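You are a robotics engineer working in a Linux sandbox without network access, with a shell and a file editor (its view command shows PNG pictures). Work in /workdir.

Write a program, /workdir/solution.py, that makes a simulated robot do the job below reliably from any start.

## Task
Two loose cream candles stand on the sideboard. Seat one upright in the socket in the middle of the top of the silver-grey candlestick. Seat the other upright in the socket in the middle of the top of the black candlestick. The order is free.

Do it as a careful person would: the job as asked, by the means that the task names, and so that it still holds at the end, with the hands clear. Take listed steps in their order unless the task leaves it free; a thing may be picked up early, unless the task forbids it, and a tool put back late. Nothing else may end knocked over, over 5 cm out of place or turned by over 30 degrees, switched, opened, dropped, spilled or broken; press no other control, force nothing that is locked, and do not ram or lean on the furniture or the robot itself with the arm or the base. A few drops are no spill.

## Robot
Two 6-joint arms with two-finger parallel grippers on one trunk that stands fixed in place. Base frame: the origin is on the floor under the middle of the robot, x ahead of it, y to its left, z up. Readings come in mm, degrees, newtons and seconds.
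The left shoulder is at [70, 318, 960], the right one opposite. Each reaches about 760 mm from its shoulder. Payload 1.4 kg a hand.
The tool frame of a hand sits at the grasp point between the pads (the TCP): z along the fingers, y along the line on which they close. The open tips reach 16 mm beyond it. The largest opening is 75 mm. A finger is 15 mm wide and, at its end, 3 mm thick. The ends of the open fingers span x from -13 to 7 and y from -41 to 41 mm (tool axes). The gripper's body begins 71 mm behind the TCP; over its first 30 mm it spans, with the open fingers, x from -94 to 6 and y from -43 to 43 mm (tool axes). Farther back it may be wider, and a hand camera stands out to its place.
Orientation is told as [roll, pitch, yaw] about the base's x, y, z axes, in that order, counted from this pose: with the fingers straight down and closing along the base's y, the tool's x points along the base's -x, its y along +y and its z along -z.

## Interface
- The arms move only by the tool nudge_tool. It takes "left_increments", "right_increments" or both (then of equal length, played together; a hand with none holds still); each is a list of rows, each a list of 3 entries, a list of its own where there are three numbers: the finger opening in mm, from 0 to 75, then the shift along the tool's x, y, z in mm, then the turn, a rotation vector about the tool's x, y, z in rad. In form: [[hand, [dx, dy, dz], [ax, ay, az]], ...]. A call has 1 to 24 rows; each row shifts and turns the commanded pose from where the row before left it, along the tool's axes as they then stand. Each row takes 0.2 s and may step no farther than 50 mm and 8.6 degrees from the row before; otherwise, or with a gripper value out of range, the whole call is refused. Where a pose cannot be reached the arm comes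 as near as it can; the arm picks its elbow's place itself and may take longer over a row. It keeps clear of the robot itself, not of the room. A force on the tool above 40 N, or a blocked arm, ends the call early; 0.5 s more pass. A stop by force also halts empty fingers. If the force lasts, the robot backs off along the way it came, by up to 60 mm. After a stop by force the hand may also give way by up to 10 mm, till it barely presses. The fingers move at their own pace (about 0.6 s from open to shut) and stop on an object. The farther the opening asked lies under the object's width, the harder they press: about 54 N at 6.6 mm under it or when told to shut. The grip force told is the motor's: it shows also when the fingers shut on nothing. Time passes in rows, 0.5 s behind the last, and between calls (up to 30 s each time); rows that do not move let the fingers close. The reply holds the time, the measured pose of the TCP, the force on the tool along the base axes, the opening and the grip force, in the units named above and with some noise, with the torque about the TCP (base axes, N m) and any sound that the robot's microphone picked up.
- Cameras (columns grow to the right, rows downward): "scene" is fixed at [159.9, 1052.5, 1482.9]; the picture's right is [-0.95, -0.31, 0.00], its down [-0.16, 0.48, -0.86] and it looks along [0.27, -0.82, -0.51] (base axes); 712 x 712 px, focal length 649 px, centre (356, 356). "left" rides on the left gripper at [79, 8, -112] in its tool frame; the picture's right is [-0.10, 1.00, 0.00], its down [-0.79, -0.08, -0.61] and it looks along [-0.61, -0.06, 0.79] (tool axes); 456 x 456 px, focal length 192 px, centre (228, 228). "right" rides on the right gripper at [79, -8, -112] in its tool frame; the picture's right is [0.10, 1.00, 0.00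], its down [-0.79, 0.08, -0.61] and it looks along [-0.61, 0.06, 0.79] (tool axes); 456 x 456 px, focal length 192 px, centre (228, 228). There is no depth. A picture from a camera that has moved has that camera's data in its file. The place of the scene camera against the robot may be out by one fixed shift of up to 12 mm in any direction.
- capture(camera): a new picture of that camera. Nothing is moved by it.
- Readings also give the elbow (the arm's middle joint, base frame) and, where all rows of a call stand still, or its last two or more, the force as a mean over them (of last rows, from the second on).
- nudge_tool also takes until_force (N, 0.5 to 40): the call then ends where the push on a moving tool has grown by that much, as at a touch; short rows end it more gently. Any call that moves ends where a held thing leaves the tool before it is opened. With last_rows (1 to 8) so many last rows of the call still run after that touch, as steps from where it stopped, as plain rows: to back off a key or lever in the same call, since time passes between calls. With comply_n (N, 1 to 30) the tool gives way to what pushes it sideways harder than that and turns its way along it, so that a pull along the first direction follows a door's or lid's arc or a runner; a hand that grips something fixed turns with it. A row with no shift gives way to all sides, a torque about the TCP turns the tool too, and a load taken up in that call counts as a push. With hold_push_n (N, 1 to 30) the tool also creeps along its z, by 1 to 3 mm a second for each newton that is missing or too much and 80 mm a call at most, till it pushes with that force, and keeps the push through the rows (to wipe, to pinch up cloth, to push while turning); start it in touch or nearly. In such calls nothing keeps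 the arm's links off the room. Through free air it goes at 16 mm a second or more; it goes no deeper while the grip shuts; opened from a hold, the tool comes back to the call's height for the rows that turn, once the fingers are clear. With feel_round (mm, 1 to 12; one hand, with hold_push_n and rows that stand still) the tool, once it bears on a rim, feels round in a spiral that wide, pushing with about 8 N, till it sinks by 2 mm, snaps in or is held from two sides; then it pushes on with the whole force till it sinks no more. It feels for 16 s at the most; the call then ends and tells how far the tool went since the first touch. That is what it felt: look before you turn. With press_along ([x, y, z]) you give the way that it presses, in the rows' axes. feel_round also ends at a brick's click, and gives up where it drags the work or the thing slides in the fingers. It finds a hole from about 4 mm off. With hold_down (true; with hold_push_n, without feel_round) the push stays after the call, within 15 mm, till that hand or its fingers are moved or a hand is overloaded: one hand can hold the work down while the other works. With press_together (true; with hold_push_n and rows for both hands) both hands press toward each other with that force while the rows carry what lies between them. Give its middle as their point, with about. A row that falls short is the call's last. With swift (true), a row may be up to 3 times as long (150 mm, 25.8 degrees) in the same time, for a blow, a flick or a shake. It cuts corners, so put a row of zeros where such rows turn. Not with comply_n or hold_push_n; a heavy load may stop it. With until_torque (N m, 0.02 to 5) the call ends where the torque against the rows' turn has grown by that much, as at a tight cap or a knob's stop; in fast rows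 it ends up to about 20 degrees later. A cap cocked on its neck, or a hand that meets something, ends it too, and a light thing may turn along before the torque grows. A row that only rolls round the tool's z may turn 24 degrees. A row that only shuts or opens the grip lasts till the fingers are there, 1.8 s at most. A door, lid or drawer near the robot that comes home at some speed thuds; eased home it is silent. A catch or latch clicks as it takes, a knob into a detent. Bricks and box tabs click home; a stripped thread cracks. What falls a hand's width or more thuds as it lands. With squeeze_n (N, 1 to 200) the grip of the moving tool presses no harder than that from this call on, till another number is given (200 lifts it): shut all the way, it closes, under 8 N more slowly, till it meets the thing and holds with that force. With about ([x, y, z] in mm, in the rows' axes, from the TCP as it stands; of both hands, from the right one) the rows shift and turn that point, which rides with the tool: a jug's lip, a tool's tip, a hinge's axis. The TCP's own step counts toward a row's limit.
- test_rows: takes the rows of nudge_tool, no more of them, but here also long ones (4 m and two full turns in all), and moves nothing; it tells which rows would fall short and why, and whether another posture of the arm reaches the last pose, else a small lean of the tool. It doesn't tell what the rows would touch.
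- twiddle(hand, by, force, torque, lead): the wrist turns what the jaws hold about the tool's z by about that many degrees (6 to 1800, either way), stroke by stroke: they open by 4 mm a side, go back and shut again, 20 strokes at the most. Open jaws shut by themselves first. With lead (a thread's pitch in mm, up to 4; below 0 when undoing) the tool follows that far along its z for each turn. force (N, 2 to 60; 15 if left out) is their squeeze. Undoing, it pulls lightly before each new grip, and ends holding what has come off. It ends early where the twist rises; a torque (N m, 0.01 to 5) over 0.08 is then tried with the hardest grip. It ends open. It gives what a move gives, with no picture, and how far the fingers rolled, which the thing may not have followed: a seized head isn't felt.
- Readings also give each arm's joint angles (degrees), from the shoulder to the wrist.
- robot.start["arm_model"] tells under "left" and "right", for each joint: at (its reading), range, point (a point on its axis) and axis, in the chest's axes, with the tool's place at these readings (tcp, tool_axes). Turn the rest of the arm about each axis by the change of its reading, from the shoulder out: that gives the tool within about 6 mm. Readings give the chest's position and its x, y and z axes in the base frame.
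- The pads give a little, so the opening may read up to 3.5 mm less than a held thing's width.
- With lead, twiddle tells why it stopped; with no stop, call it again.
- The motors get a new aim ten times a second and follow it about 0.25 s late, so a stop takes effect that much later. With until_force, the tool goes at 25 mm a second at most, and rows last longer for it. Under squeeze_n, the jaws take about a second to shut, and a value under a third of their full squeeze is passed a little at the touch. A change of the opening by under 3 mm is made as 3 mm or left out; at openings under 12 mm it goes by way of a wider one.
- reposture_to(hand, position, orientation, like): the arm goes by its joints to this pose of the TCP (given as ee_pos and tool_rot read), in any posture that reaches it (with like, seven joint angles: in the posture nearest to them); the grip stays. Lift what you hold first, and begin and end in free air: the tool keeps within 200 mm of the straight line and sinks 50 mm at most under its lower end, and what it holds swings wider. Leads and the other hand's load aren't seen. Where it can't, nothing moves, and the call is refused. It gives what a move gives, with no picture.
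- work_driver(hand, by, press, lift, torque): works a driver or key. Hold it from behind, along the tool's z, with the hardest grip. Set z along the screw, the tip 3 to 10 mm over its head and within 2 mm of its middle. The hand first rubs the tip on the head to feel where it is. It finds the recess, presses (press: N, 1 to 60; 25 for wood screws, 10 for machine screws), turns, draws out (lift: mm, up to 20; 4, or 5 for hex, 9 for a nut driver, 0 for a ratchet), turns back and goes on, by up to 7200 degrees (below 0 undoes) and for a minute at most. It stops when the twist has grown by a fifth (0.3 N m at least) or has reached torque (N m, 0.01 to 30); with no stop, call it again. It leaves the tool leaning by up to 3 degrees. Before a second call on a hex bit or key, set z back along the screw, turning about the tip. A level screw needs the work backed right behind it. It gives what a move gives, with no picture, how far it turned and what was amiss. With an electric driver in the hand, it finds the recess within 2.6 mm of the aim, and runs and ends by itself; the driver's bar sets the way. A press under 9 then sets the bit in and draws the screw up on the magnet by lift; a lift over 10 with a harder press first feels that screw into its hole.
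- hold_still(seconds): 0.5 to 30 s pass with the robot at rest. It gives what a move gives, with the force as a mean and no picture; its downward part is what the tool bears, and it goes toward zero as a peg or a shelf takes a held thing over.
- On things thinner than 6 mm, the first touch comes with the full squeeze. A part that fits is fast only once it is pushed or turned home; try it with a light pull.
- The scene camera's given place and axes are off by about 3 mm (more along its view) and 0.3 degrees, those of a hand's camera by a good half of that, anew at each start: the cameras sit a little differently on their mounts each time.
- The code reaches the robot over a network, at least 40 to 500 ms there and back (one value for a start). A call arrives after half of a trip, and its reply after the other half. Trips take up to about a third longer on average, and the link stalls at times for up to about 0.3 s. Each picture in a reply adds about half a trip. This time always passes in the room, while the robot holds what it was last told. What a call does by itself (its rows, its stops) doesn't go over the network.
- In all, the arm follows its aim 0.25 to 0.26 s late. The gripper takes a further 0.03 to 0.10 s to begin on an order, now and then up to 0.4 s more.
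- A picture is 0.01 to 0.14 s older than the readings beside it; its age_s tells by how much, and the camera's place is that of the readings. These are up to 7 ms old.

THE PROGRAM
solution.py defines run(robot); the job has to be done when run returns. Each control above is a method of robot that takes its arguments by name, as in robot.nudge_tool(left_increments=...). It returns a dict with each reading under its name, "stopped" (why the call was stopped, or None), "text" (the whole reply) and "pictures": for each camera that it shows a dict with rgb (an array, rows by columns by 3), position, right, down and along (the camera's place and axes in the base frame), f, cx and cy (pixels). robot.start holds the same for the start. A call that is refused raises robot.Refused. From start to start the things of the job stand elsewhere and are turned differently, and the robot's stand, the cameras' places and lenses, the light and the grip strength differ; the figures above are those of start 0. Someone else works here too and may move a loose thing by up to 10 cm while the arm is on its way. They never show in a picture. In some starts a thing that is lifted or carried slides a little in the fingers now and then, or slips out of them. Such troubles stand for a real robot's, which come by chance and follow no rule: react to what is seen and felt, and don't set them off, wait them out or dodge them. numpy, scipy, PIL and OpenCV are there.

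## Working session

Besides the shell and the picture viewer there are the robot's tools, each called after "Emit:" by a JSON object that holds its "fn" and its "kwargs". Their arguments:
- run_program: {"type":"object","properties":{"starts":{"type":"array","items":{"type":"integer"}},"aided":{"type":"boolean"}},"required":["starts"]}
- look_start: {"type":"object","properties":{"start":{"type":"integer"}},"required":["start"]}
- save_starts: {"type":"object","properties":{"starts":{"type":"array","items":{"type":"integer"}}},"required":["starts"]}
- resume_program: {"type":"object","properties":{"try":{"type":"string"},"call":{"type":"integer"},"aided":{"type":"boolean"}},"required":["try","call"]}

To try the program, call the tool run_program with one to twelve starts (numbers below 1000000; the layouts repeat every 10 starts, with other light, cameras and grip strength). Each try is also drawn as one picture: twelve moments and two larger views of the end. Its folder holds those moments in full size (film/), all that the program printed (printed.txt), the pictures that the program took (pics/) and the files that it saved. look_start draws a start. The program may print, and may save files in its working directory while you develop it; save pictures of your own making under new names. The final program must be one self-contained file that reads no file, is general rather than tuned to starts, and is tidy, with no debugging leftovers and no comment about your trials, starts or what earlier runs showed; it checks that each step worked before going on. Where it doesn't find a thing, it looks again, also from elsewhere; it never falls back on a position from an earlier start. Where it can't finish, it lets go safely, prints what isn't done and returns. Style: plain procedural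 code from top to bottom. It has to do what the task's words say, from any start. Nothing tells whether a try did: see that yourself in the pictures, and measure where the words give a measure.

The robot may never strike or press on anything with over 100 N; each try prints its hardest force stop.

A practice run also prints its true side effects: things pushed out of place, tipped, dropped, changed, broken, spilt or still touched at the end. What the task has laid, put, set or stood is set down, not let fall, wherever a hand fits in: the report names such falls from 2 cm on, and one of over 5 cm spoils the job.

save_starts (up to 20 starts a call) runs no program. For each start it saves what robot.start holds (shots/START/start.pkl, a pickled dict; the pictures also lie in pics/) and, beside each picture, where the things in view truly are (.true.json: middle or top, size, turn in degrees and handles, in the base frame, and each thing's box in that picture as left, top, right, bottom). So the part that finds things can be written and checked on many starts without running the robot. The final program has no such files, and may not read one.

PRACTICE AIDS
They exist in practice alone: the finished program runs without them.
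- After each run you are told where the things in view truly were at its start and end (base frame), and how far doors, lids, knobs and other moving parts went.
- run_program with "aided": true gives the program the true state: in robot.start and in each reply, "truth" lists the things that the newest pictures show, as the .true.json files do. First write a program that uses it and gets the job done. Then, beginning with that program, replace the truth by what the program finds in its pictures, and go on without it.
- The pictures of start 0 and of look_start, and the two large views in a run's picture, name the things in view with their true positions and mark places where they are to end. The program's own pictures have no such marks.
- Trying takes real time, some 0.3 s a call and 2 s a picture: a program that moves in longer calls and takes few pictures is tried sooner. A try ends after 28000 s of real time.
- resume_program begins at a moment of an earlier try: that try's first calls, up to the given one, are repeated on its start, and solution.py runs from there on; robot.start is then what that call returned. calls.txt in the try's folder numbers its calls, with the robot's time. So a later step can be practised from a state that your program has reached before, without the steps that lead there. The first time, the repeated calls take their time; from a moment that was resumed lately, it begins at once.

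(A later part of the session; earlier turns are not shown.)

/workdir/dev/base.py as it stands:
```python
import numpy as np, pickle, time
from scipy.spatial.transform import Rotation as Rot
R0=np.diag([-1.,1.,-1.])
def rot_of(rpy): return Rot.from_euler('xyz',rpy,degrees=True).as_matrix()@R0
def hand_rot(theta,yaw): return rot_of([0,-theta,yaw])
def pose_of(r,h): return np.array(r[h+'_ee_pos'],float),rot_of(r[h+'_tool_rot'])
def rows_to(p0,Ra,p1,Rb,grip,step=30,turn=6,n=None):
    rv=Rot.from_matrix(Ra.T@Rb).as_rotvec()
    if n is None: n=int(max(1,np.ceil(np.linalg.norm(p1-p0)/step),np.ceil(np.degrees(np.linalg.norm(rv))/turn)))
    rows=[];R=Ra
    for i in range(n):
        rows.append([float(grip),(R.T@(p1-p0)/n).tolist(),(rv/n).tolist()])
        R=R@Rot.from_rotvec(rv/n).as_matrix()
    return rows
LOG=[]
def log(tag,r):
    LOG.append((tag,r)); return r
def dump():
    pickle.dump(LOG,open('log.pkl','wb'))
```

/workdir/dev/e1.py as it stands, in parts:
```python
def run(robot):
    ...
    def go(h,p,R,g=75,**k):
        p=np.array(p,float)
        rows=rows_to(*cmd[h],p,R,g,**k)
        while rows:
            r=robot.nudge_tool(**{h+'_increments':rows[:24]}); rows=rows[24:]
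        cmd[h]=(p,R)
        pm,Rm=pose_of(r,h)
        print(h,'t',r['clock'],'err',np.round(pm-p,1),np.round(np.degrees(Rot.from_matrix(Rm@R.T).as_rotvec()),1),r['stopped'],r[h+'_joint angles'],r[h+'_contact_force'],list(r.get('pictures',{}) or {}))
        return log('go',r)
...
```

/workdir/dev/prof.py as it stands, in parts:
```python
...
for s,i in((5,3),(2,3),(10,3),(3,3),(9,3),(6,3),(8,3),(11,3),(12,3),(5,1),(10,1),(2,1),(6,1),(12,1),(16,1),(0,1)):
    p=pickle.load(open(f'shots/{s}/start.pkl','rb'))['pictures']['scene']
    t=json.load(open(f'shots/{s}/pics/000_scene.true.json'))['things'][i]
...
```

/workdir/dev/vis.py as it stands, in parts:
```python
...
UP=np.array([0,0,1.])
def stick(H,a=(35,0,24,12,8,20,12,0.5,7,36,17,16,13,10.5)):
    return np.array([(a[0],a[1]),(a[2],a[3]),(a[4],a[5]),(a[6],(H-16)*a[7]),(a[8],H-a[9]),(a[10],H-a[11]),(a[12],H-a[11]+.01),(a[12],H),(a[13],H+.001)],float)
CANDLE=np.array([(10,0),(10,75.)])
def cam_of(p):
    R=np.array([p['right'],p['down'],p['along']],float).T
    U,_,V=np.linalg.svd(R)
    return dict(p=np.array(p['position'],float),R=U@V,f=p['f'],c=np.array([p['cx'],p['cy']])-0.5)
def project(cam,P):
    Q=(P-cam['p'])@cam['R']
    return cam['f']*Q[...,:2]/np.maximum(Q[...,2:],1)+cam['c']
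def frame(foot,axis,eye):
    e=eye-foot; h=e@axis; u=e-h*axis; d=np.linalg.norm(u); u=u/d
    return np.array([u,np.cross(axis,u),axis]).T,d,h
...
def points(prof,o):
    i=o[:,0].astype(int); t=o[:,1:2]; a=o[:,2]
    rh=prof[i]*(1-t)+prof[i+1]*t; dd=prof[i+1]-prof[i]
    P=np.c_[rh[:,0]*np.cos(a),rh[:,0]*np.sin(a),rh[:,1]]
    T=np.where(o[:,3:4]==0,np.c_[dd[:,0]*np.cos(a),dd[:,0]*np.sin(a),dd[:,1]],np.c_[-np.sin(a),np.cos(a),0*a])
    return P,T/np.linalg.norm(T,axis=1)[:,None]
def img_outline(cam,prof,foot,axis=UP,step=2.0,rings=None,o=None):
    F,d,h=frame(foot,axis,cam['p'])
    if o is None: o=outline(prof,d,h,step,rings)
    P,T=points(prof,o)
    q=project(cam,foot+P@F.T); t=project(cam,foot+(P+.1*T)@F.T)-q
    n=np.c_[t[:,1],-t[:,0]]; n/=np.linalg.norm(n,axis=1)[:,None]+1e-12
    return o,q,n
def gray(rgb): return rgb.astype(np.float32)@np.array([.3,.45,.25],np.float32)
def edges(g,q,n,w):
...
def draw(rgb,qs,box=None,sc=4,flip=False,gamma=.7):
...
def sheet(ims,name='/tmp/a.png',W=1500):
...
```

View /tmp/a.png

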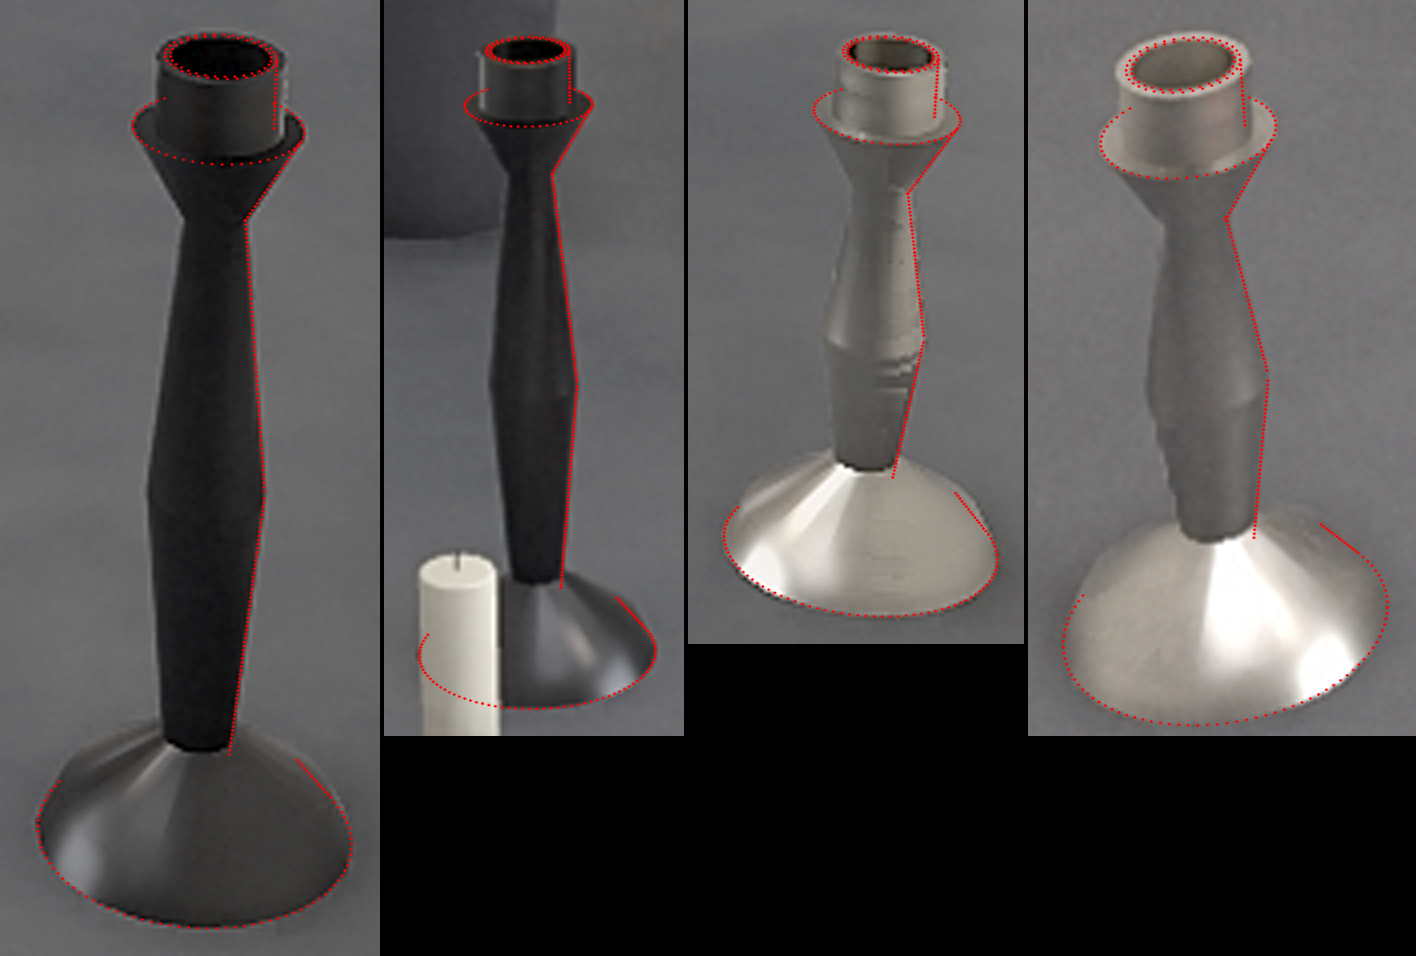

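```bash
cd /workdir; sed -i 's/a=(35,0,24,12,8,20,12,0.5,7,36,17,16,13,10.5)/a=(34.7,0,24.8,12.6,7.05,20.1,12.55,0.5,6.25,36.4,17.8,16.05,13.4,10.4)/' dev/vis.py
cat > dev/calib.py <<'EOF'
import sys; sys.path.insert(0,'dev')
from vis import *
import pickle,json,itertools
def objs_of(truth):
    O=[]
    for t in truth:
        if t['name']=='candle' and t['foot_top_z'][0]==880 and t['tilt']==0: O.append((CANDLE,np.r_[t['centre'][:2],880.],[0,1]))
        if t['name']=='candlestick' and t['size'][2]>120: O.append((stick(t['size'][2]),np.r_[t['centre'][:2],880.],[0,5,7]))
    return O
def adj(cam,x): return dict(cam,p=cam['p']+x[3:6],R=Rot.from_rotvec(x[:3]).as_matrix()@cam['R'])
def fitcam(pic,O,x0=None):
    cam=cam_of(pic); g=gaussian_filter(gray(pic['rgb']),.5)
    if x0 is None:
        gs=gaussian_filter(np.log(g+10),1.); gy,gx=np.gradient(gs)
        P=[];N=[]
        for prof,foot,rings in O:
            o,q,n=img_outline(cam,prof,foot,step=6,rings=rings); F,_,_=frame(foot,UP,cam['p'])
            P.append(foot+points(prof,o)[0]@F.T);N.append(n)
        P=np.vstack(P);N=np.vstack(N); best=(0,None)
        for roll in np.radians(np.arange(-8,8.1,1)):
            a=np.radians(np.arange(-8,8.1,.4)); rv=np.array([(i,j,roll) for i in a for j in a])
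            Rs=Rot.from_rotvec(rv).as_matrix()
            Q=((P-cam['p'])@cam['R'])@Rs; q=np.round(cam['f']*Q[...,:2]/np.maximum(Q[...,2:],1)+cam['c']).astype(int)
            ok=((q>0)&(q<455)).all(-1); q=np.clip(q,0,455)
            u,v=gx[q[...,1],q[...,0]],gy[q[...,1],q[...,0]]
            s=(np.minimum(np.abs(u*N[:,0]+v*N[:,1]),.12)-np.minimum(np.abs(u*N[:,1]-v*N[:,0]),.12))*ok
            s=s.sum(1); k=s.argmax()
            if s[k]>best[0]: best=(s[k],cam['R']@rv[k])
        x=np.r_[best[1],0,0,0]
    else: x=x0
    for w in(4,3,2,1.5,1.2):
        M=[]
        for prof,foot,rings in O:
            c=adj(cam,x); o,q,n=img_outline(c,prof,foot,rings=rings); off,st=edges(g,q,n,w); F,_,_=frame(foot,UP,c['p'])
            M.append((foot+points(prof,o)[0]@F.T,q+n*off[:,None],n,np.minimum(st/10,1)))
        P,Q,N,W=[np.concatenate(m) for m in zip(*M)]
        sol=least_squares(lambda x:np.r_[((project(adj(cam,x),P)-Q)*N).sum(1)*W,x[3:]/50],x,loss='cauchy',f_scale=.4,x_scale=[.003]*3+[1]*3); x=sol.x
    return x,adj(cam,x),np.median(np.abs(sol.fun[:-3][W>.9])),sol
if __name__=='__main__':
    L=pickle.load(open(sys.argv[1]+'/log.pkl','rb')); ims=[]
    O=objs_of(L[0][1]['truth'])
    for t,r in L:
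        if t=='go': last=r
        if t in('cap left','cap right'):
            h=t[4:]; pic=r['pictures'][h]; x,c,e,_=fitcam(pic,O); cam=cam_of(pic)
            tcp=np.array(last[h+'_ee_pos']); d=c['p']+c['R']@cam['R'].T@(tcp-cam['p'])-tcp
            print(h,last[h+'_joint angles'],'rot',np.degrees(x[:3]).round(1),'cam',x[3:].round(1),'tcp',d.round(1),round(e,2))
            ims.append(draw(pic['rgb'],[img_outline(c,p,f,step=5,rings=r_)[1] for p,f,r_ in O],box=(0,0,456,230),sc=1,flip=True))
    sheet(ims)
EOF
time python3 dev/calib.py runs/002_start6
```

```text
left [2.1, -22.2, 0.0, 89.9, 68.0, 84.5, -5.4] rot [ 1.6 -0.8 -0.8] cam [-2.9  1.   0.8] tcp [-2.9 -0.2  1.9] 0.28
left [18.9, -10.5, 0.0, 71.5, 78.8, 85.9, -4.6] rot [ 1.2 -1.3 -1. ] cam [-1.8  1.1 -0.3] tcp [-2.2 -0.2  0.8] 0.29
left [35.0, -16.1, 0.0, 86.5, 64.9, 89.6, 0.1] rot [ 1.2 -1.1 -0.9] cam [0.1 0.7 1.2] tcp [-0.7 -0.4  1.6] 0.28
left [20.5, -34.1, 0.0, 113.9, 40.6, 90.4, 0.2] rot [ 1.6 -1.1 -0.7] cam [-1.4  0.1  1.1] tcp [-2.3 -1.8  1.9] 0.3
left [4.3, -29.3, 0.0, 111.2, 45.3, 56.1, -23.0] rot [ 1.5 -1.4 -0.5] cam [-1.4 -0.7  1.6] tcp [-2.5 -1.7  1.2] 0.3
left [36.6, -29.1, 0.0, 111.0, 45.5, 125.0, 23.6] rot [ 1.6 -0.7 -0.6] cam [-1.5  1.2  0.2] tcp [-1.6 -0.6  1.9] 0.25
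left [2.0, -23.2, 0.0, 91.6, 66.7, 84.6, -5.4] rot [ 1.6 -0.8 -0.9] cam [-2.7  0.4  1.2] tcp [-2.8 -1.   2.2] 0.31
right [1.7, -22.3, 0.0, 90.2, 67.8, 84.6, -5.6] rot [ 4.2  2.7 -2.9] cam [-2.9  7.  -0.2] tcp [-2.7  2.2 -4.2] 0.21
right [19.6, -10.8, 0.0, 71.9, 78.6, 86.7, -4.1] rot [ 2.8  3.8 -3.3] cam [-3.4  5.4  2. ] tcp [-2.4  0.4 -2.8] 0.23
right [35.2, -16.2, 0.0, 86.6, 65.1, 90.3, 0.1] rot [ 1.8  4.2 -3.1] cam [-5.7  3.8 -0.7] tcp [-3.3 -1.1 -5.9] 0.2
right [20.7, -34.1, 0.0, 114.2, 40.4, 90.6, 0.1] rot [ 3.3  3.8 -1.4] cam [-2.7  5.2 -1.8] tcp [-0.9  1.6 -7.3] 0.21
right [4.4, -29.1, 0.0, 110.9, 45.7, 55.8, -23.1] rot [ 3.4  4.9 -1.7] cam [-7.5  5.6 -1.4] tcp [-3.5  2.1 -3.4] 0.21
right [36.7, -29.2, 0.0, 111.1, 45.6, 125.2, 23.5] rot [ 3.3  1.8 -1.9] cam [-0.2  4.2 -5.6] tcp [ -0.   -1.  -10.2] 0.16
right [1.8, -22.8, 0.0, 91.0, 66.9, 84.3, -5.9] rot [ 4.2  2.6 -2.7] cam [-3.3  7.7 -0.7] tcp [-3.1  3.4 -4.6] 0.23
real	0m7.230s
user	0m7.150s
sys	0m0.272s
```

```bash
cd /workdir; cat > dev/kin.py <<'EOF'
import numpy as np
from scipy.spatial.transform import Rotation as Rot
J=[0,1,3,4,5,6]
def fk(m,q,chest=np.array([0,0,960.])):
    """returns tcp,R, joint points, joint axes"""
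    R=np.eye(3);t=np.zeros(3);pts=[];axs=[]
    for j in J:
        a=np.array(m['axis'][j]);a=a/np.linalg.norm(a);p=np.array(m['point'][j])
        pts.append(R@p+t+chest);axs.append(R@a)
        Rj=Rot.from_rotvec(a*np.radians(q[j]-m['at'][j])).as_matrix()
        t=t+R@(p-Rj@p);R=R@Rj
    return R@np.array(m['tcp'])+t+chest,R@np.array(m['tool_axes']).T,np.array(pts),np.array(axs)
EOF
cat > dev/calib2.py <<'EOF'
import sys; sys.path.insert(0,'dev')
from calib import *
from kin import *
from base import pose_of
np.set_printoptions(suppress=True,linewidth=200)
for run in sys.argv[1:]:
    L=pickle.load(open(run+'/log.pkl','rb')); O=objs_of(L[0][1]['truth']); AM=L[0][1]['arm_model']
    for h in('left','right'):
        A=[];b=[];Ws=[];fe=[]
        for t,r in L:
            if t=='go': last=r
            if t=='cap '+h:
                pic=r['pictures'][h]; x,c,e,sol=fitcam(pic,O); cam=cam_of(pic)
                p,R,pts,axs=fk(AM[h],last[h+'_joint angles']); pm,Rm=pose_of(last,h)
                fe.append(np.r_[p-pm,np.degrees(Rot.from_matrix(R@Rm.T).as_rotvec()),Rm.T@(cam['p']-pm)])
                if e>.45: continue
                Jm=np.vstack([axs.T,np.cross(axs,cam['p']-pts).T])*np.pi/180
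                Jm=np.c_[Jm,np.vstack([cam['R']*np.pi/180*.15,np.zeros((3,3))]),np.vstack([np.zeros((3,3)),cam['R']*1.5])]
                A.append(Jm);b.append(x)
        W=np.array([1/.004]*3+[1/1.]*3)
        AA=np.vstack([a*W[:,None] for a in A]+[np.diag([1/3]*6+[1]*6)]);bb=np.r_[np.concatenate([x*W for x in b]),np.zeros(12)]
        d=np.linalg.lstsq(AA,bb,rcond=None)[0]
        res=np.array([x-a@d for a,x in zip(A,b)]);res[:,:3]*=57.3
        print(run,h,len(A),'dq',d[:6].round(2),'mount',(d[6:9]*.15).round(2),(d[9:]*1.5).round(1),'rms',res.std(0).round(2))
        if len(sys.argv)==2: print(res.round(1)); print(np.array(fe).round(1))
EOF
python3 dev/calib2.py runs/002_start6
```

```text
runs/002_start6 left 7 dq [ 0.62 -0.57  0.06  0.07  0.96 -1.37] mount [-0.06 -0.    0.06] [-2.  -0.3  0.4] rms [0.13 0.13 0.11 0.82 0.38 0.61]
[[-0.1 -0.1  0.2 -1.   0.5  0.1]
 [-0.1 -0.1  0.1  0.3  0.1 -1.2]
 [ 0.1  0.2  0.1  1.6 -0.6  0.3]
 [ 0.2 -0.  -0.2 -0.3 -0.6  0.3]
 [ 0.1 -0.   0.1 -0.5 -0.6  0.4]
 [ 0.2  0.  -0.1 -0.1 -0.2 -0.7]
 [-0.  -0.1  0.  -0.8 -0.1  0.5]]
[[   0.    -0.2    0.6   -0.    -0.1    0.    78.6    7.3 -112.4]
 [  -0.2   -0.1   -0.4    0.     0.    -0.1   79.1    7.6 -112.3]
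 [   0.3   -0.1    0.3    0.1   -0.     0.    79.2    7.4 -112.1]
 [   0.    -0.6   -0.7    0.     0.1   -0.1   79.8    7.3 -112.2]
 [  -0.1   -0.1    0.4    0.     0.    -0.1   78.6    7.7 -112.3]
 [   0.2   -0.1   -0.     0.    -0.1   -0.    79.1    7.4 -112.4]
 [   0.2    0.1   -0.5    0.     0.    -0.    79.     7.3 -112. ]]
runs/002_start6 right 7 dq [-0.96  0.69 -0.13  1.68 -1.56  4.23] mount [-0.01  0.02  0.07] [-1.6  0.9  1.2] rms [0.17 0.15 0.18 0.71 0.53 1.86]
[[ 0.2 -0.1 -0.1 -0.1  0.   0.6]
 [-0.1  0.1 -0.1  0.6 -0.3  2.8]
 [-0.3 -0.  -0.2 -0.8 -0.6  0.3]
 [-0.2  0.2  0.3  1.6 -0.2  0. ]
 [ 0.  -0.   0.1  0.4  0.8  0.9]
 [ 0.1 -0.2 -0.1  0.4 -0.6 -3.9]
 [ 0.2 -0.2  0.2 -0.4  0.7  0.2]]
[[   0.4   -0.1    0.1   -0.1    0.    -0.    78.6   -8.1 -112.9]
 [  -0.3   -0.3    0.    -0.1    0.1   -0.1   79.    -8.1 -113.3]
 [   0.1   -0.2    0.1    0.    -0.    -0.    79.1   -8.3 -113. ]
 [  -0.     0.2   -0.1   -0.     0.1    0.1   78.6   -8.5 -112.8]
 [   0.1   -0.1   -0.4    0.     0.1    0.    79.    -8.1 -112.7]
 [   0.3   -0.2   -0.2   -0.1    0.    -0.1   78.6   -8.3 -112.6]
 [   0.1    0.     0.1   -0.     0.    -0.1   78.8   -8.2 -112.8]]
```

```bash
cd /workdir; cat > dev/hand.py <<'EOF'
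import sys; sys.path.insert(0,'dev')
from vis import *
from kin import *
from base import pose_of
import pickle
ims=[]
for s,h in((5,'left'),(7,'left'),(4,'right')):
    r=pickle.load(open(f'shots/{s}/start.pkl','rb')); pic=r['pictures']['scene']; cam=cam_of(pic)
    p,R=pose_of(r,h)
    g=np.array([(x,0,z) for x in range(-140,121,20) for z in range(-280,21,20)],float)
    _,_,pts,_=fk(r['arm_model'][h],r[h+'_joint angles'])
    sg=1 if h=='left' else -1
    ims.append(draw(pic['rgb'],[project(cam,p+g@R.T),project(cam,np.array([p,p+R@[79,8*sg,-112]]).repeat(1,0)+0),project(cam,pts[3:])],sc=2.6 if 0 else 2,gamma=.5))
    print(((pts-p)@R).round(1))
sheet(ims,W=1900)
from PIL import Image
i=Image.open('/tmp/a.png'); print(i.size)
EOF
python3 dev/hand.py
```

```text
[[ 2.465e+02 -1.800e+00  1.131e+02]
 [ 2.264e+02 -1.600e+00  7.220e+01]
 [ 2.034e+02 -7.000e-01 -1.907e+02]
 [-4.390e+01  3.000e-01 -2.401e+02]
 [-8.350e+01  2.000e-01 -1.661e+02]
 [-4.390e+01  2.000e-01 -1.308e+02]]
[[ 2.461e+02 -4.000e-01 -3.550e+01]
 [ 2.259e+02 -6.000e-01 -7.630e+01]
 [ 1.883e+02 -2.200e+00 -3.376e+02]
 [-4.440e+01 -4.000e-01 -2.401e+02]
 [-8.380e+01  4.000e-01 -1.661e+02]
 [-4.410e+01  2.000e-01 -1.308e+02]]
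[[ 2.464e+02  1.600e+00 -3.610e+01]
 [ 2.262e+02  1.300e+00 -7.690e+01]
 [ 1.880e+02  4.000e-01 -3.382e+02]
 [-4.430e+01 -1.000e-01 -2.402e+02]
 [-8.390e+01 -1.000e-01 -1.662e+02]
 [-4.430e+01  1.000e-01 -1.309e+02]]
(1402, 522)
```

View /tmp/a.png

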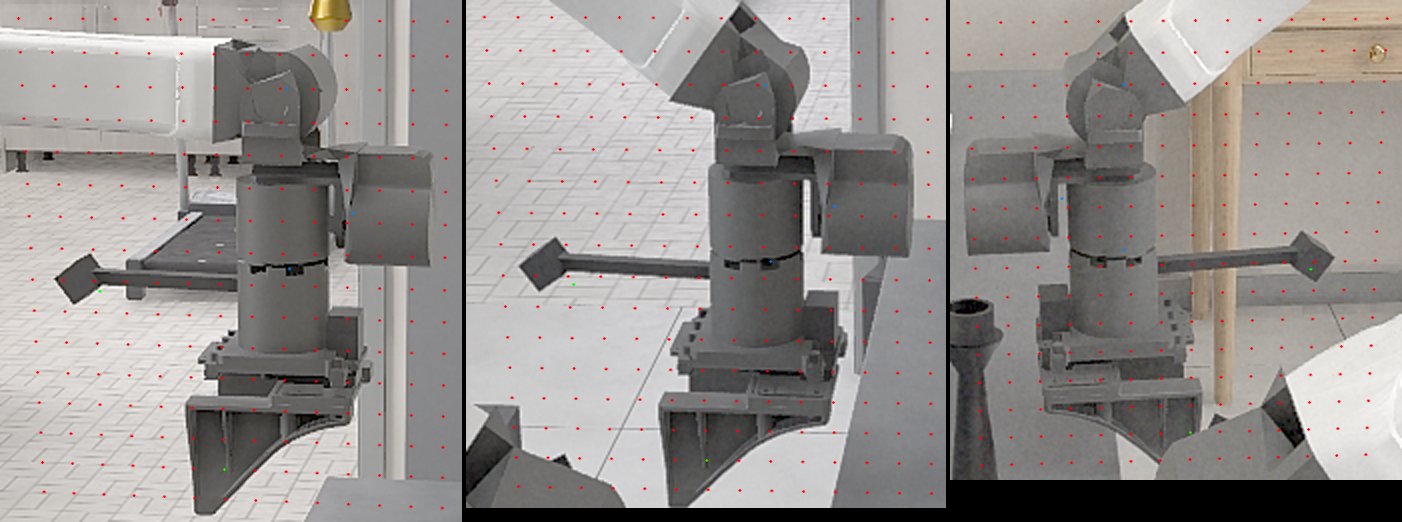

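```bash
cd /workdir; cat >> dev/kin.py <<'EOF'
def ik(m,p,R,q):
    q=np.array(q,float)
    for _ in range(30):
        pp,RR,pts,axs=fk(m,q)
        e=np.r_[p-pp,200*Rot.from_matrix(R@RR.T).as_rotvec()]
        if np.abs(e).max()<1e-3: break
        Jm=np.vstack([np.cross(axs,pp-pts).T,200*axs.T])
        d=np.degrees(np.linalg.solve(Jm.T@Jm+4*np.eye(6),Jm.T@e)); q[J]+=d*min(1,20/np.abs(d).max())
    return q
EOF
cat > dev/common.py <<'EOF'
np.set_printoptions(suppress=True,linewidth=200)
class Rig:
    def __init__(s,robot,state=None):
        s.robot=robot; s.r=robot.start
        if state: s.__dict__.update(state)
        else:
            s.AM=s.r['arm_model']; s.cmd={h:pose_of(s.r,h) for h in('left','right')}; s.dq={h:np.zeros(7) for h in s.cmd}; s.grip={h:75 for h in s.cmd}
    def state(s): return dict(AM=s.AM,cmd=dict(s.cmd),dq=dict(s.dq),grip=dict(s.grip))
    def q(s,h): return ik(s.AM[h],*pose_of(s.r,h),s.r[h+'_joint angles'])
    def true(s,h): return fk(s.AM[h],s.q(h)+s.dq[h])[:2]
    def toread(s,h,p,R): return fk(s.AM[h],ik(s.AM[h],np.array(p,float),R,s.r[h+'_joint angles'])-s.dq[h])[:2]
    def send(s,h,rows,**k):
        while rows:
            s.r=s.robot.nudge_tool(**{h+'_increments':rows[:24]},**k); rows=rows[24:]
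        return log('go',s.r)
    def raw(s,h,p,R,kw={},**k):
        p=np.array(p,float); s.send(h,rows_to(*s.cmd[h],p,R,s.grip[h],**k),**kw); s.cmd[h]=(p,R)
        if s.r['stopped']: print('STOP',s.r['stopped'])
    def go(s,h,p,R,**k): s.raw(h,*s.toread(h,p,R),**k)
    def err(s,h,p,R):
        pt,Rt=s.true(h); return np.array(p)-pt,Rot.from_matrix(R@Rt.T).as_rotvec()
    def settle(s,h,p,R,n=6,tol=.25,show=False):
        for i in range(n):
            e,w=s.err(h,p,R)
            if show: print('   settle',e.round(2),np.degrees(w).round(2),s.r[h+'_contact_force'])
            if np.linalg.norm(e)<tol and np.linalg.norm(w)<.006: break
            s.raw(h,s.cmd[h][0]+e,Rot.from_rotvec(w).as_matrix()@s.cmd[h][1],n=1)
    def cap(s,c): return log('cap '+c,s.robot.capture(camera=c))['pictures'][c]
    def calib(s,h,O,views):
        A=[];b=[]
        for p,th,yw in views:
            s.raw(h,p,hand_rot(th,yw)); pic=s.cap(h); x,c,e,sol=fitcam(pic,O); _,_,pts,axs=fk(s.AM[h],s.q(h))
            A.append(np.vstack([axs.T,np.cross(axs,pic['position']-pts).T])*np.pi/180);b.append(x)
        W=np.array([1/.004]*3+[1/1.5]*3)
        d=np.linalg.lstsq(np.vstack([a*W[:,None] for a in A]+[np.eye(6)/3]),np.r_[np.concatenate([x*W for x in b]),np.zeros(6)],rcond=None)[0]
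        s.dq[h]=np.insert(d,2,0); print(h,'dq',d.round(2))
def show_truth(r):
    print('  truth',[(t['name'][-5:],t['centre'],t['tilt']) for t in r['truth'] if 'candle' in t['name'] and t['centre'][1]>-500])
EOF
cat > dev/e2.py <<'EOF'
def run(robot):
    log('start',robot.start); g=Rig(robot); O=objs_of(robot.start['truth'])
    for h,s in(('left',1),('right',-1)):
        p=g.cmd[h][0].copy(); p[2]=1030; p[0]=min(p[0],280); g.raw(h,p,g.cmd[h][1])
        g.calib(h,O,(([320,s*280,1150],45,-s*10),([300,s*130,1150],45,-s*35),([330,s*200,1120],55,-s*45),([320,s*280,1150],45,-s*25)))
    for h,s,c,k,H,th in(('left',1,O[0][1],O[1][1],136,50),('right',-1,O[2][1],O[3][1],186,60)):
        az=lambda c:np.degrees(np.arctan2(c[1]-s*300,c[0]-60))
        R=hand_rot(th,az(c)); f=np.r_[R[:2,2],0]; f/=np.linalg.norm(f)
        g.go(h,c+[0,0,240]-f*80,R); g.go(h,c+[0,0,100]-f*60,R); g.cap(h)
        g.go(h,c+[0,0,55]-f*30,R); g.cap(h)
        g.go(h,c+[0,0,55],R); g.settle(h,c+[0,0,55],R,show=True); g.cap(h)
        g.grip[h]=0; g.raw(h,*g.cmd[h],n=8,kw=dict(squeeze_n=20)); print(g.r[h+'_width'],g.r[h+'_grasp_force']); g.cap(h)
        g.go(h,c+[0,0,100],R); g.cap(h); g.go(h,c+[0,0,H+100],R); g.cap(h)
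        R=hand_rot(th,az(k)); g.go(h,k+[0,0,H+85],R); g.cap(h)
        g.go(h,k+[0,0,H+63],R); g.settle(h,k+[0,0,H+63],R,n=10,show=True); g.cap(h); g.cap('scene'); g.cap('left' if s<0 else 'right'); show_truth(LOG[-1][1])
        print('CALLS',g.r['clock']); LOG.append(('state',g.state()))
    dump()
EOF
cat > dev/mk.sh <<'EOF'
cd /workdir; (cat dev/base.py dev/vis.py dev/kin.py; sed -n '/^def objs_of/,/^if __name__/p' dev/calib.py | grep -v '^if __name'; cat dev/common.py "$@") > solution.py
EOF
sh dev/mk.sh dev/e2.py
```

```text
(no output)
```

Emit:
{"fn": "run_program", "kwargs": {"starts": [6], "aided": true}}

```text
start 6: the program ran to its end; ended at 90 s after 88 calls; force stops 0; side effects: candle is still touched; candle is still touched; picture: runs/003_start6/film.png
truly, at the start (base frame, mm): candle middle [420.0, 189.0, 917.0], turned 64.0 degrees; candlestick middle [512.0, 270.0, 948.0], turned -47.0 degrees; candle middle [484.0, 52.0, 917.0], turned 137.0 degrees; candlestick middle [519.0, -62.0, 973.0], turned 138.0 degrees; potted orchid middle [561.0, -363.0, 1053.0], turned -90.0 degrees; sideboard top drawer middle [513.0, -250.0, 651.0], slid to 0.0 (shut 0.0, open 300.0)
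truly, at the end (base frame, mm): candle middle [511.0, 274.0, 1060.0], turned 77.0 degrees; candlestick middle [512.0, 270.0, 948.0], turned -47.0 degrees; candle middle [519.0, -64.0, 1114.0], turned 125.0 degrees; candlestick middle [519.0, -62.0, 973.0], turned 138.0 degrees; potted orchid middle [561.0, -363.0, 1053.0], turned -90.0 degrees; round ornament middle [550.0, 700.0, 965.0], turned -90.0 degrees
truly, parts that move: sideboard top drawer slides from 0 (shut) to 300 (open) mm: 0 at the start, 0 to 0 on the way, 0 at the end
.81  4.08]
   settle [ 3.46 -1.7   2.51] [ 0.04 -0.52  0.06] [-3.3, 1.2, -0.2]
   settle [-0.46  1.17 -0.76] [0.08 0.1  0.21] [-2.8, 1.2, -1.3]
   settle [-0.96  0.98 -1.07] [0.15 0.08 0.09] [0.0, 1.4, -1.0]
   settle [-1.36  0.08 -0.89] [-0.16  0.17 -0.09] [-1.3, 1.2, -0.5]
   settle [-1.35  0.08 -0.89] [-0.16  0.17 -0.19] [-0.1, 1.4, 0.5]
   settle [-0.69 -1.13  0.43] [-0.07  0.04 -0.24] [2.1, -1.6, -0.3]
19.2 16.3
   settle [0.29 0.39 3.3 ] [-0.13 -1.08  0.1 ] [6.9, -1.1, 3.6]
   settle [-0.49  1.21  2.31] [0.19 0.01 0.1 ] [2.1, 0.4, 0.3]
   settle [-0.7  -0.38  1.81] [0.18 0.01 0.  ] [-1.0, -1.5, -3.3]
   settle [-0.19  0.1   1.61] [0.05 0.01 0.05] [1.4, 1.0, -1.6]
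   settle [ 0.71 -1.41  0.21] [-0.02 -0.18 -0.23] [2.1, -0.5, -1.6]
   settle [ 1.05  0.47 -2.19] [-0.01  0.02 -0.03] [2.5, -0.1, -0.4]
   settle [ 0.63 -1.51 -1.89] [-0.01  0.02 -0.23] [-3.2, 0.9, -2.0]
   settle [-0.63  0.8  -3.31] [0.01 0.52 0.07] [5.3, 0.8, 3.7]
   settle [-0.95 -0.68 -2.61] [-0.05  0.52 -0.1 ] [0.1, -0.2, 0.8]
   settle [-0.07  0.6  -0.2 ] [-0.07  0.22  0.2 ] [2.5, -0.5, 2.1]
  truth [('andle', [510.0, 274.0, 1059.0], 1), ('stick', [512.0, 270.0, 948.0], 0), ('andle', [484.0, 52.0, 917.0], 0), ('stick', [519.0, -62.0, 973.0], 0)]
CALLS 54.7
   settle [ 0.5   1.56 -2.6 ] [-0.53  0.41 -0.  ] [-5.9, -6.6, -0.4]
   settle [-0.47  0.24 -0.08] [-0.01  0.09  0.07] [-5.7, -6.4, 0.6]
   settle [-0.37 -0.15 -0.09] [ 0.03 -0.01  0.08] [-1.6, -2.1, -0.7]
   settle [-0.37 -0.25  0.01] [ 0.04 -0.01  0.08] [-1.7, -1.8, 0.1]
   settle [0.73 0.59 1.44] [ 0.3  -0.46 -0.18] [-2.4, -1.4, -1.0]
   settle [0.3  0.48 1.07] [ 0.32 -0.28 -0.12] [-1.9, -2.3, 0.3]
18.9 16.4
   settle [-0.65 -1.83  6.95] [ 0.5  -0.66 -0.11] [7.2, 3.9, 4.7]
   settle [-0.15 -0.66  3.63] [ 0.1  -0.46 -0.26] [-0.1, 1.0, -1.1]
   settle [-0.59  0.51  2.46] [ 0.27 -0.34  0.19] [-2.8, -1.8, -5.1]
   settle [-0.28 -0.43 -1.89] [-0.01  0.2   0.06] [5.5, 3.3, 1.5]
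   settle [ 0.4   0.43 -4.6 ] [-0.23  0.41  0.08] [6.2, 4.2, 4.7]
   settle [ 0.65  0.65 -1.94] [-0.13  0.11  0.  ] [-2.8, -0.8, -2.1]
   settle [ 0.74  0.45 -1.43] [-0.09  0.14  0.09] [6.9, 4.0, 4.7]
   settle [0.57 0.76 0.05] [-0.07  0.03  0.  ] [-0.5, -1.3, -1.0]
   settle [0.38 0.97 0.25] [-0.07  0.03  0.  ] [-3.3, -1.5, -2.6]
   settle [-0.28  0.46 -3.91] [-0.28  0.38 -0.11] [2.4, 2.2, 2.9]
  truth [('andle', [511.0, 274.0, 1060.0], 1), ('stick', [512.0, 270.0, 948.0], 0), ('andle', [519.0, -64.0, 1114.0], 1), ('stick', [519.0, -62.0, 973.0], 0)]
CALLS 89.7
```

```bash
cd /workdir; head -c 400 runs/003_start6/printed.txt; python3 -c "
import pickle,sys,numpy as np,cv2
sys.path.insert(0,'dev')
from vis import *
L=pickle.load(open('runs/003_start6/log.pkl','rb'))
ims=[r['pictures'][t[4:]]['rgb'][::-1,::-1] for t,r in L if t in('cap left','cap right')]
print(len(ims))
sheet([ims[i] for i in (8,10,11,12,14,15,19,20,22,23,24,25)],W=1850)
"
```

```text
left dq [ 1.16 -0.84  0.3  -0.15  1.41 -0.87]
right dq [-1.19  1.09 -0.87  2.02 -1.81  4.08]
   settle [ 3.46 -1.7   2.51] [ 0.04 -0.52  0.06] [-3.3, 1.2, -0.2]
   settle [-0.46  1.17 -0.76] [0.08 0.1  0.21] [-2.8, 1.2, -1.3]
   settle [-0.96  0.98 -1.07] [0.15 0.08 0.09] [0.0, 1.4, -1.0]
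   settle [-1.36  0.08 -0.89] [-0.16  0.17 -0.09] [-1.3, 1.2, -0.5]
   settle [-1.35  0.08 -0.89] [-0.16  0.1726
```

View /tmp/a.png

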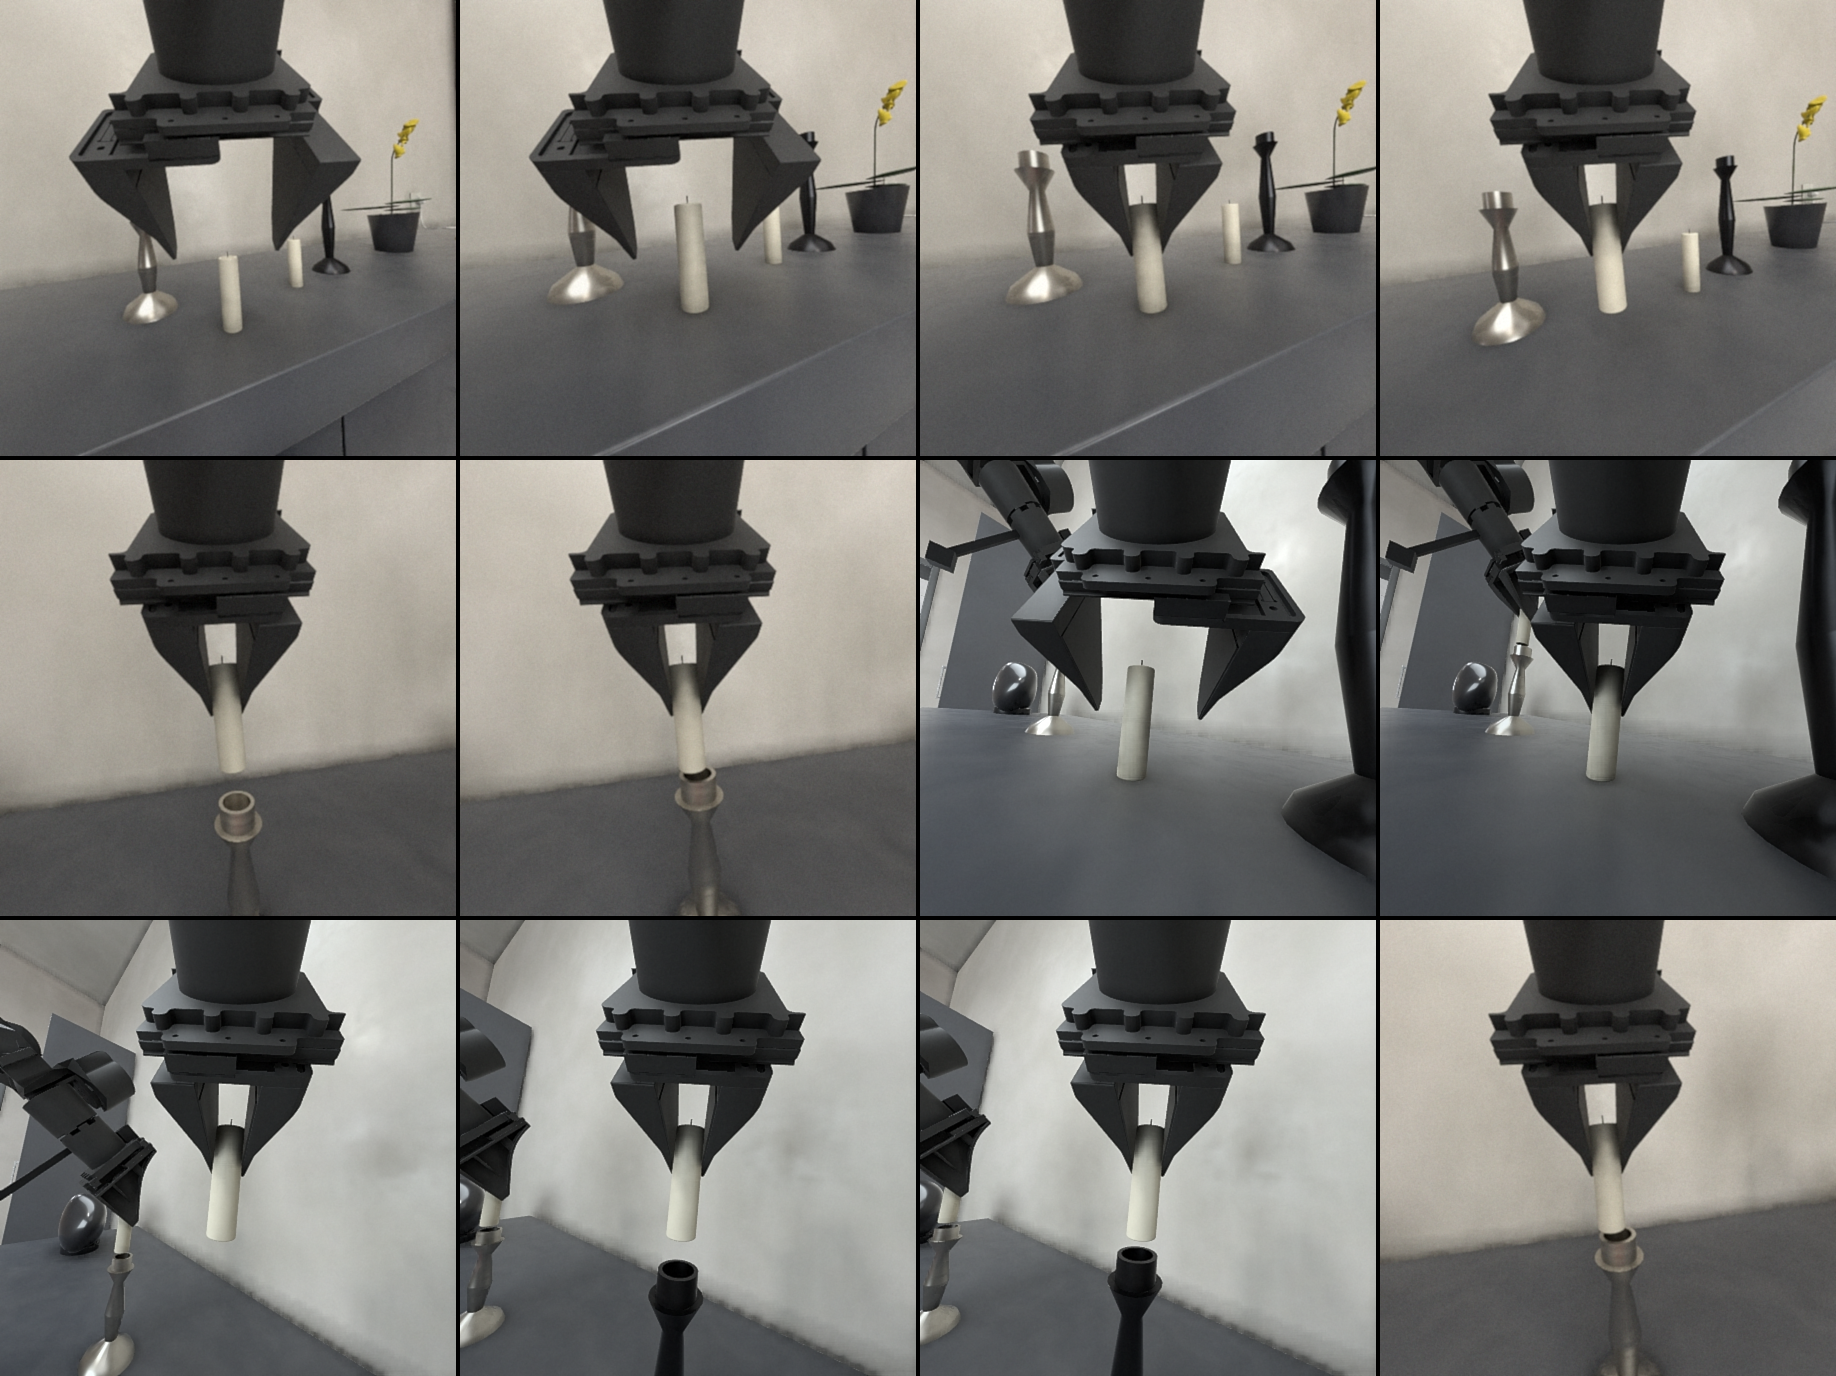

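```bash
cd /workdir; cat > dev/e3.py <<'EOF'
def run(robot):
    log('start',robot.start); g=Rig(robot); h='left'
    p=g.cmd[h][0].copy(); p[2]=1030; p[0]=min(p[0],280); g.raw(h,p,g.cmd[h][1])
    R=hand_rot(55,-4); g.raw(h,[350,270,1150],R); g.raw(h,[512,270,1120],R)
    p0=np.array([512,270,1120.]); q0=ik(g.AM[h],p0,R,g.q(h))
    def rep(tag):
        qc=ik(g.AM[h],*g.cmd[h],q0); qm=g.q(h)
        print(tag,g.r['clock'],'cmd',(g.cmd[h][0]-p0).round(1),'pos',(pose_of(g.r,h)[0]-p0).round(1),'qc',(qc-q0)[J].round(2),'qm',(qm-q0)[J].round(2),g.r[h+'_contact_force'])
    rep('arr')
    for i in range(3): g.r=robot.hold_still(seconds=1); rep('hold')
    for i in range(3): g.raw(h,*g.cmd[h],n=1); rep('zero')
    for d,n in(([0,0,-1],10),([0,0,1],10),([0,.5,0],8),([0,-.5,0],8),([.5,0,0],8),([-.5,0,0],8)):
        for i in range(n): g.raw(h,g.cmd[h][0]+d,R,n=1); rep('step')
        g.r=robot.hold_still(seconds=1); rep('hold')
    dump()
EOF
sh dev/mk.sh dev/e3.py
```

```text
(no output)
```

Emit:
{"fn": "run_program", "kwargs": {"starts": [6]}}

```text
start 6: the program ran to its end; ended at 67 s after 67 calls; force stops 0; side effects: none; picture: runs/004_start6/film.png
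truly, at the start (base frame, mm): candle middle [420.0, 189.0, 917.0], turned 64.0 degrees; candlestick middle [512.0, 270.0, 948.0], turned -47.0 degrees; candle middle [484.0, 52.0, 917.0], turned 137.0 degrees; candlestick middle [519.0, -62.0, 973.0], turned 138.0 degrees; potted orchid middle [561.0, -363.0, 1053.0], turned -90.0 degrees; sideboard top drawer middle [513.0, -250.0, 651.0], slid to 0.0 (shut 0.0, open 300.0)
truly, at the end (base frame, mm): candle middle [420.0, 189.0, 917.0], turned 64.0 degrees; candlestick middle [512.0, 270.0, 948.0], turned -47.0 degrees; candle middle [484.0, 52.0, 917.0], turned 137.0 degrees; candlestick middle [519.0, -62.0, 973.0], turned 138.0 degrees; potted orchid middle [561.0, -363.0, 1053.0], turned -90.0 degrees; sideboard top drawer middle [513.0, -250.0, 651.0], slid to 0.0 (shut 0.0, open 300.0)
truly, parts that move: sideboard top drawer slides from 0 (shut) to 300 (open) mm: 0 at the start, 0 to 0 on the way, 0 at the end
 -0.12  0.01 -0.   -0.  ] qm [-0.28 -0.29  0.34 -0.25 -0.32  0.13] [-3.9, 0.6, -2.6]
step 51.7 cmd [1. 0. 0.] pos [-0.5  1.2  0.6] qc [-0.01  0.22 -0.24  0.02 -0.01 -0.01] qm [-0.28 -0.26  0.28 -0.22 -0.32  0.13] [-4.0, 0.8, -3.1]
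step 52.6 cmd [1.5 0.  0. ] pos [0.5 1.  1.1] qc [-0.02  0.33 -0.36  0.03 -0.01 -0.01] qm [-0.25 -0.01 -0.11 -0.08 -0.3   0.14] [-4.3, 0.8, -2.9]
step 53.4 cmd [2. 0. 0.] pos [0.5 1.  1.2] qc [-0.02  0.44 -0.48  0.04 -0.02 -0.01] qm [-0.25 -0.09  0.02 -0.24 -0.3   0.14] [-3.3, 0.7, -2.5]
step 54.2 cmd [2.5 0.  0. ] pos [0.8 1.1 0.4] qc [-0.03  0.56 -0.6   0.05 -0.02 -0.02] qm [-0.27  0.1  -0.13 -0.07 -0.31  0.13] [-2.9, 0.3, -3.3]
step 55.1 cmd [3. 0. 0.] pos [1.5 1.1 1. ] qc [-0.03  0.67 -0.72  0.06 -0.03 -0.02] qm [-0.28  0.21 -0.32 -0.09 -0.32  0.13] [-3.9, 1.0, -3.5]
step 55.9 cmd [3.5 0.  0. ] pos [1.5 1.  1. ] qc [-0.04  0.78 -0.85  0.07 -0.03 -0.02] qm [-0.26  0.21 -0.32 -0.09 -0.31  0.14] [-3.7, 0.1, -3.6]
step 56.8 cmd [4. 0. 0.] pos [1.9 0.9 0.1] qc [-0.04  0.89 -0.97  0.08 -0.04 -0.02] qm [-0.25  0.33 -0.31 -0.12 -0.3   0.14] [-4.2, 0.7, -2.6]
hold 58.4 cmd [4. 0. 0.] pos [2.  0.8 0.2] qc [-0.04  0.89 -0.97  0.08 -0.04 -0.02] qm [-0.24  0.36 -0.36 -0.1  -0.28  0.15] [-4.0, 0.4, -2.0]
step 59.2 cmd [3.5 0.  0. ] pos [2.  0.8 0.2] qc [-0.04  0.78 -0.85  0.07 -0.03 -0.02] qm [-0.24  0.36 -0.36 -0.1  -0.28  0.15] [-3.9, 1.6, -3.0]
step 60.0 cmd [3. 0. 0.] pos [2.  1.2 0.3] qc [-0.03  0.67 -0.72  0.06 -0.03 -0.02] qm [-0.3   0.36 -0.39 -0.07 -0.34  0.11] [-3.8, -0.4, -2.7]
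step 60.9 cmd [2.5 0.  0. ] pos [2.  1.2 0.3] qc [-0.03  0.56 -0.6   0.05 -0.02 -0.02] qm [-0.3   0.36 -0.39 -0.07 -0.34  0.11] [-3.6, 0.6, -2.4]
step 61.7 cmd [2. 0. 0.] pos [2.  0.9 0.4] qc [-0.02  0.44 -0.48  0.04 -0.02 -0.01] qm [-0.25  0.28 -0.26 -0.23 -0.3   0.14] [-2.8, 1.1, -1.6]
step 62.6 cmd [1.5 0.  0. ] pos [2.  0.9 0.4] qc [-0.02  0.33 -0.36  0.03 -0.01 -0.01] qm [-0.25  0.28 -0.26 -0.23 -0.3   0.14] [-1.2, 0.0, -1.9]
step 63.4 cmd [1. 0. 0.] pos [1.9 0.7 0.5] qc [-0.01  0.22 -0.24  0.02 -0.01 -0.01] qm [-0.22  0.27 -0.27 -0.2  -0.27  0.16] [0.5, 0.6, -0.3]
step 64.2 cmd [0.5 0.  0. ] pos [1.9 0.7 0.5] qc [-0.01  0.11 -0.12  0.01 -0.   -0.  ] qm [-0.22  0.27 -0.27 -0.2  -0.27  0.16] [-1.6, 0.6, -1.0]
step 65.1 cmd [0. 0. 0.] pos [1.9 0.6 0.5] qc [0. 0. 0. 0. 0. 0.] qm [-0.2   0.27 -0.27 -0.2  -0.25  0.17] [1.6, 0.1, 0.4]
hold 66.7 cmd [0. 0. 0.] pos [1.8 0.6 0.5] qc [0. 0. 0. 0. 0. 0.] qm [-0.23  0.25 -0.25 -0.2  -0.36  0.1 ] [0.6, 0.9, 1.1]
```

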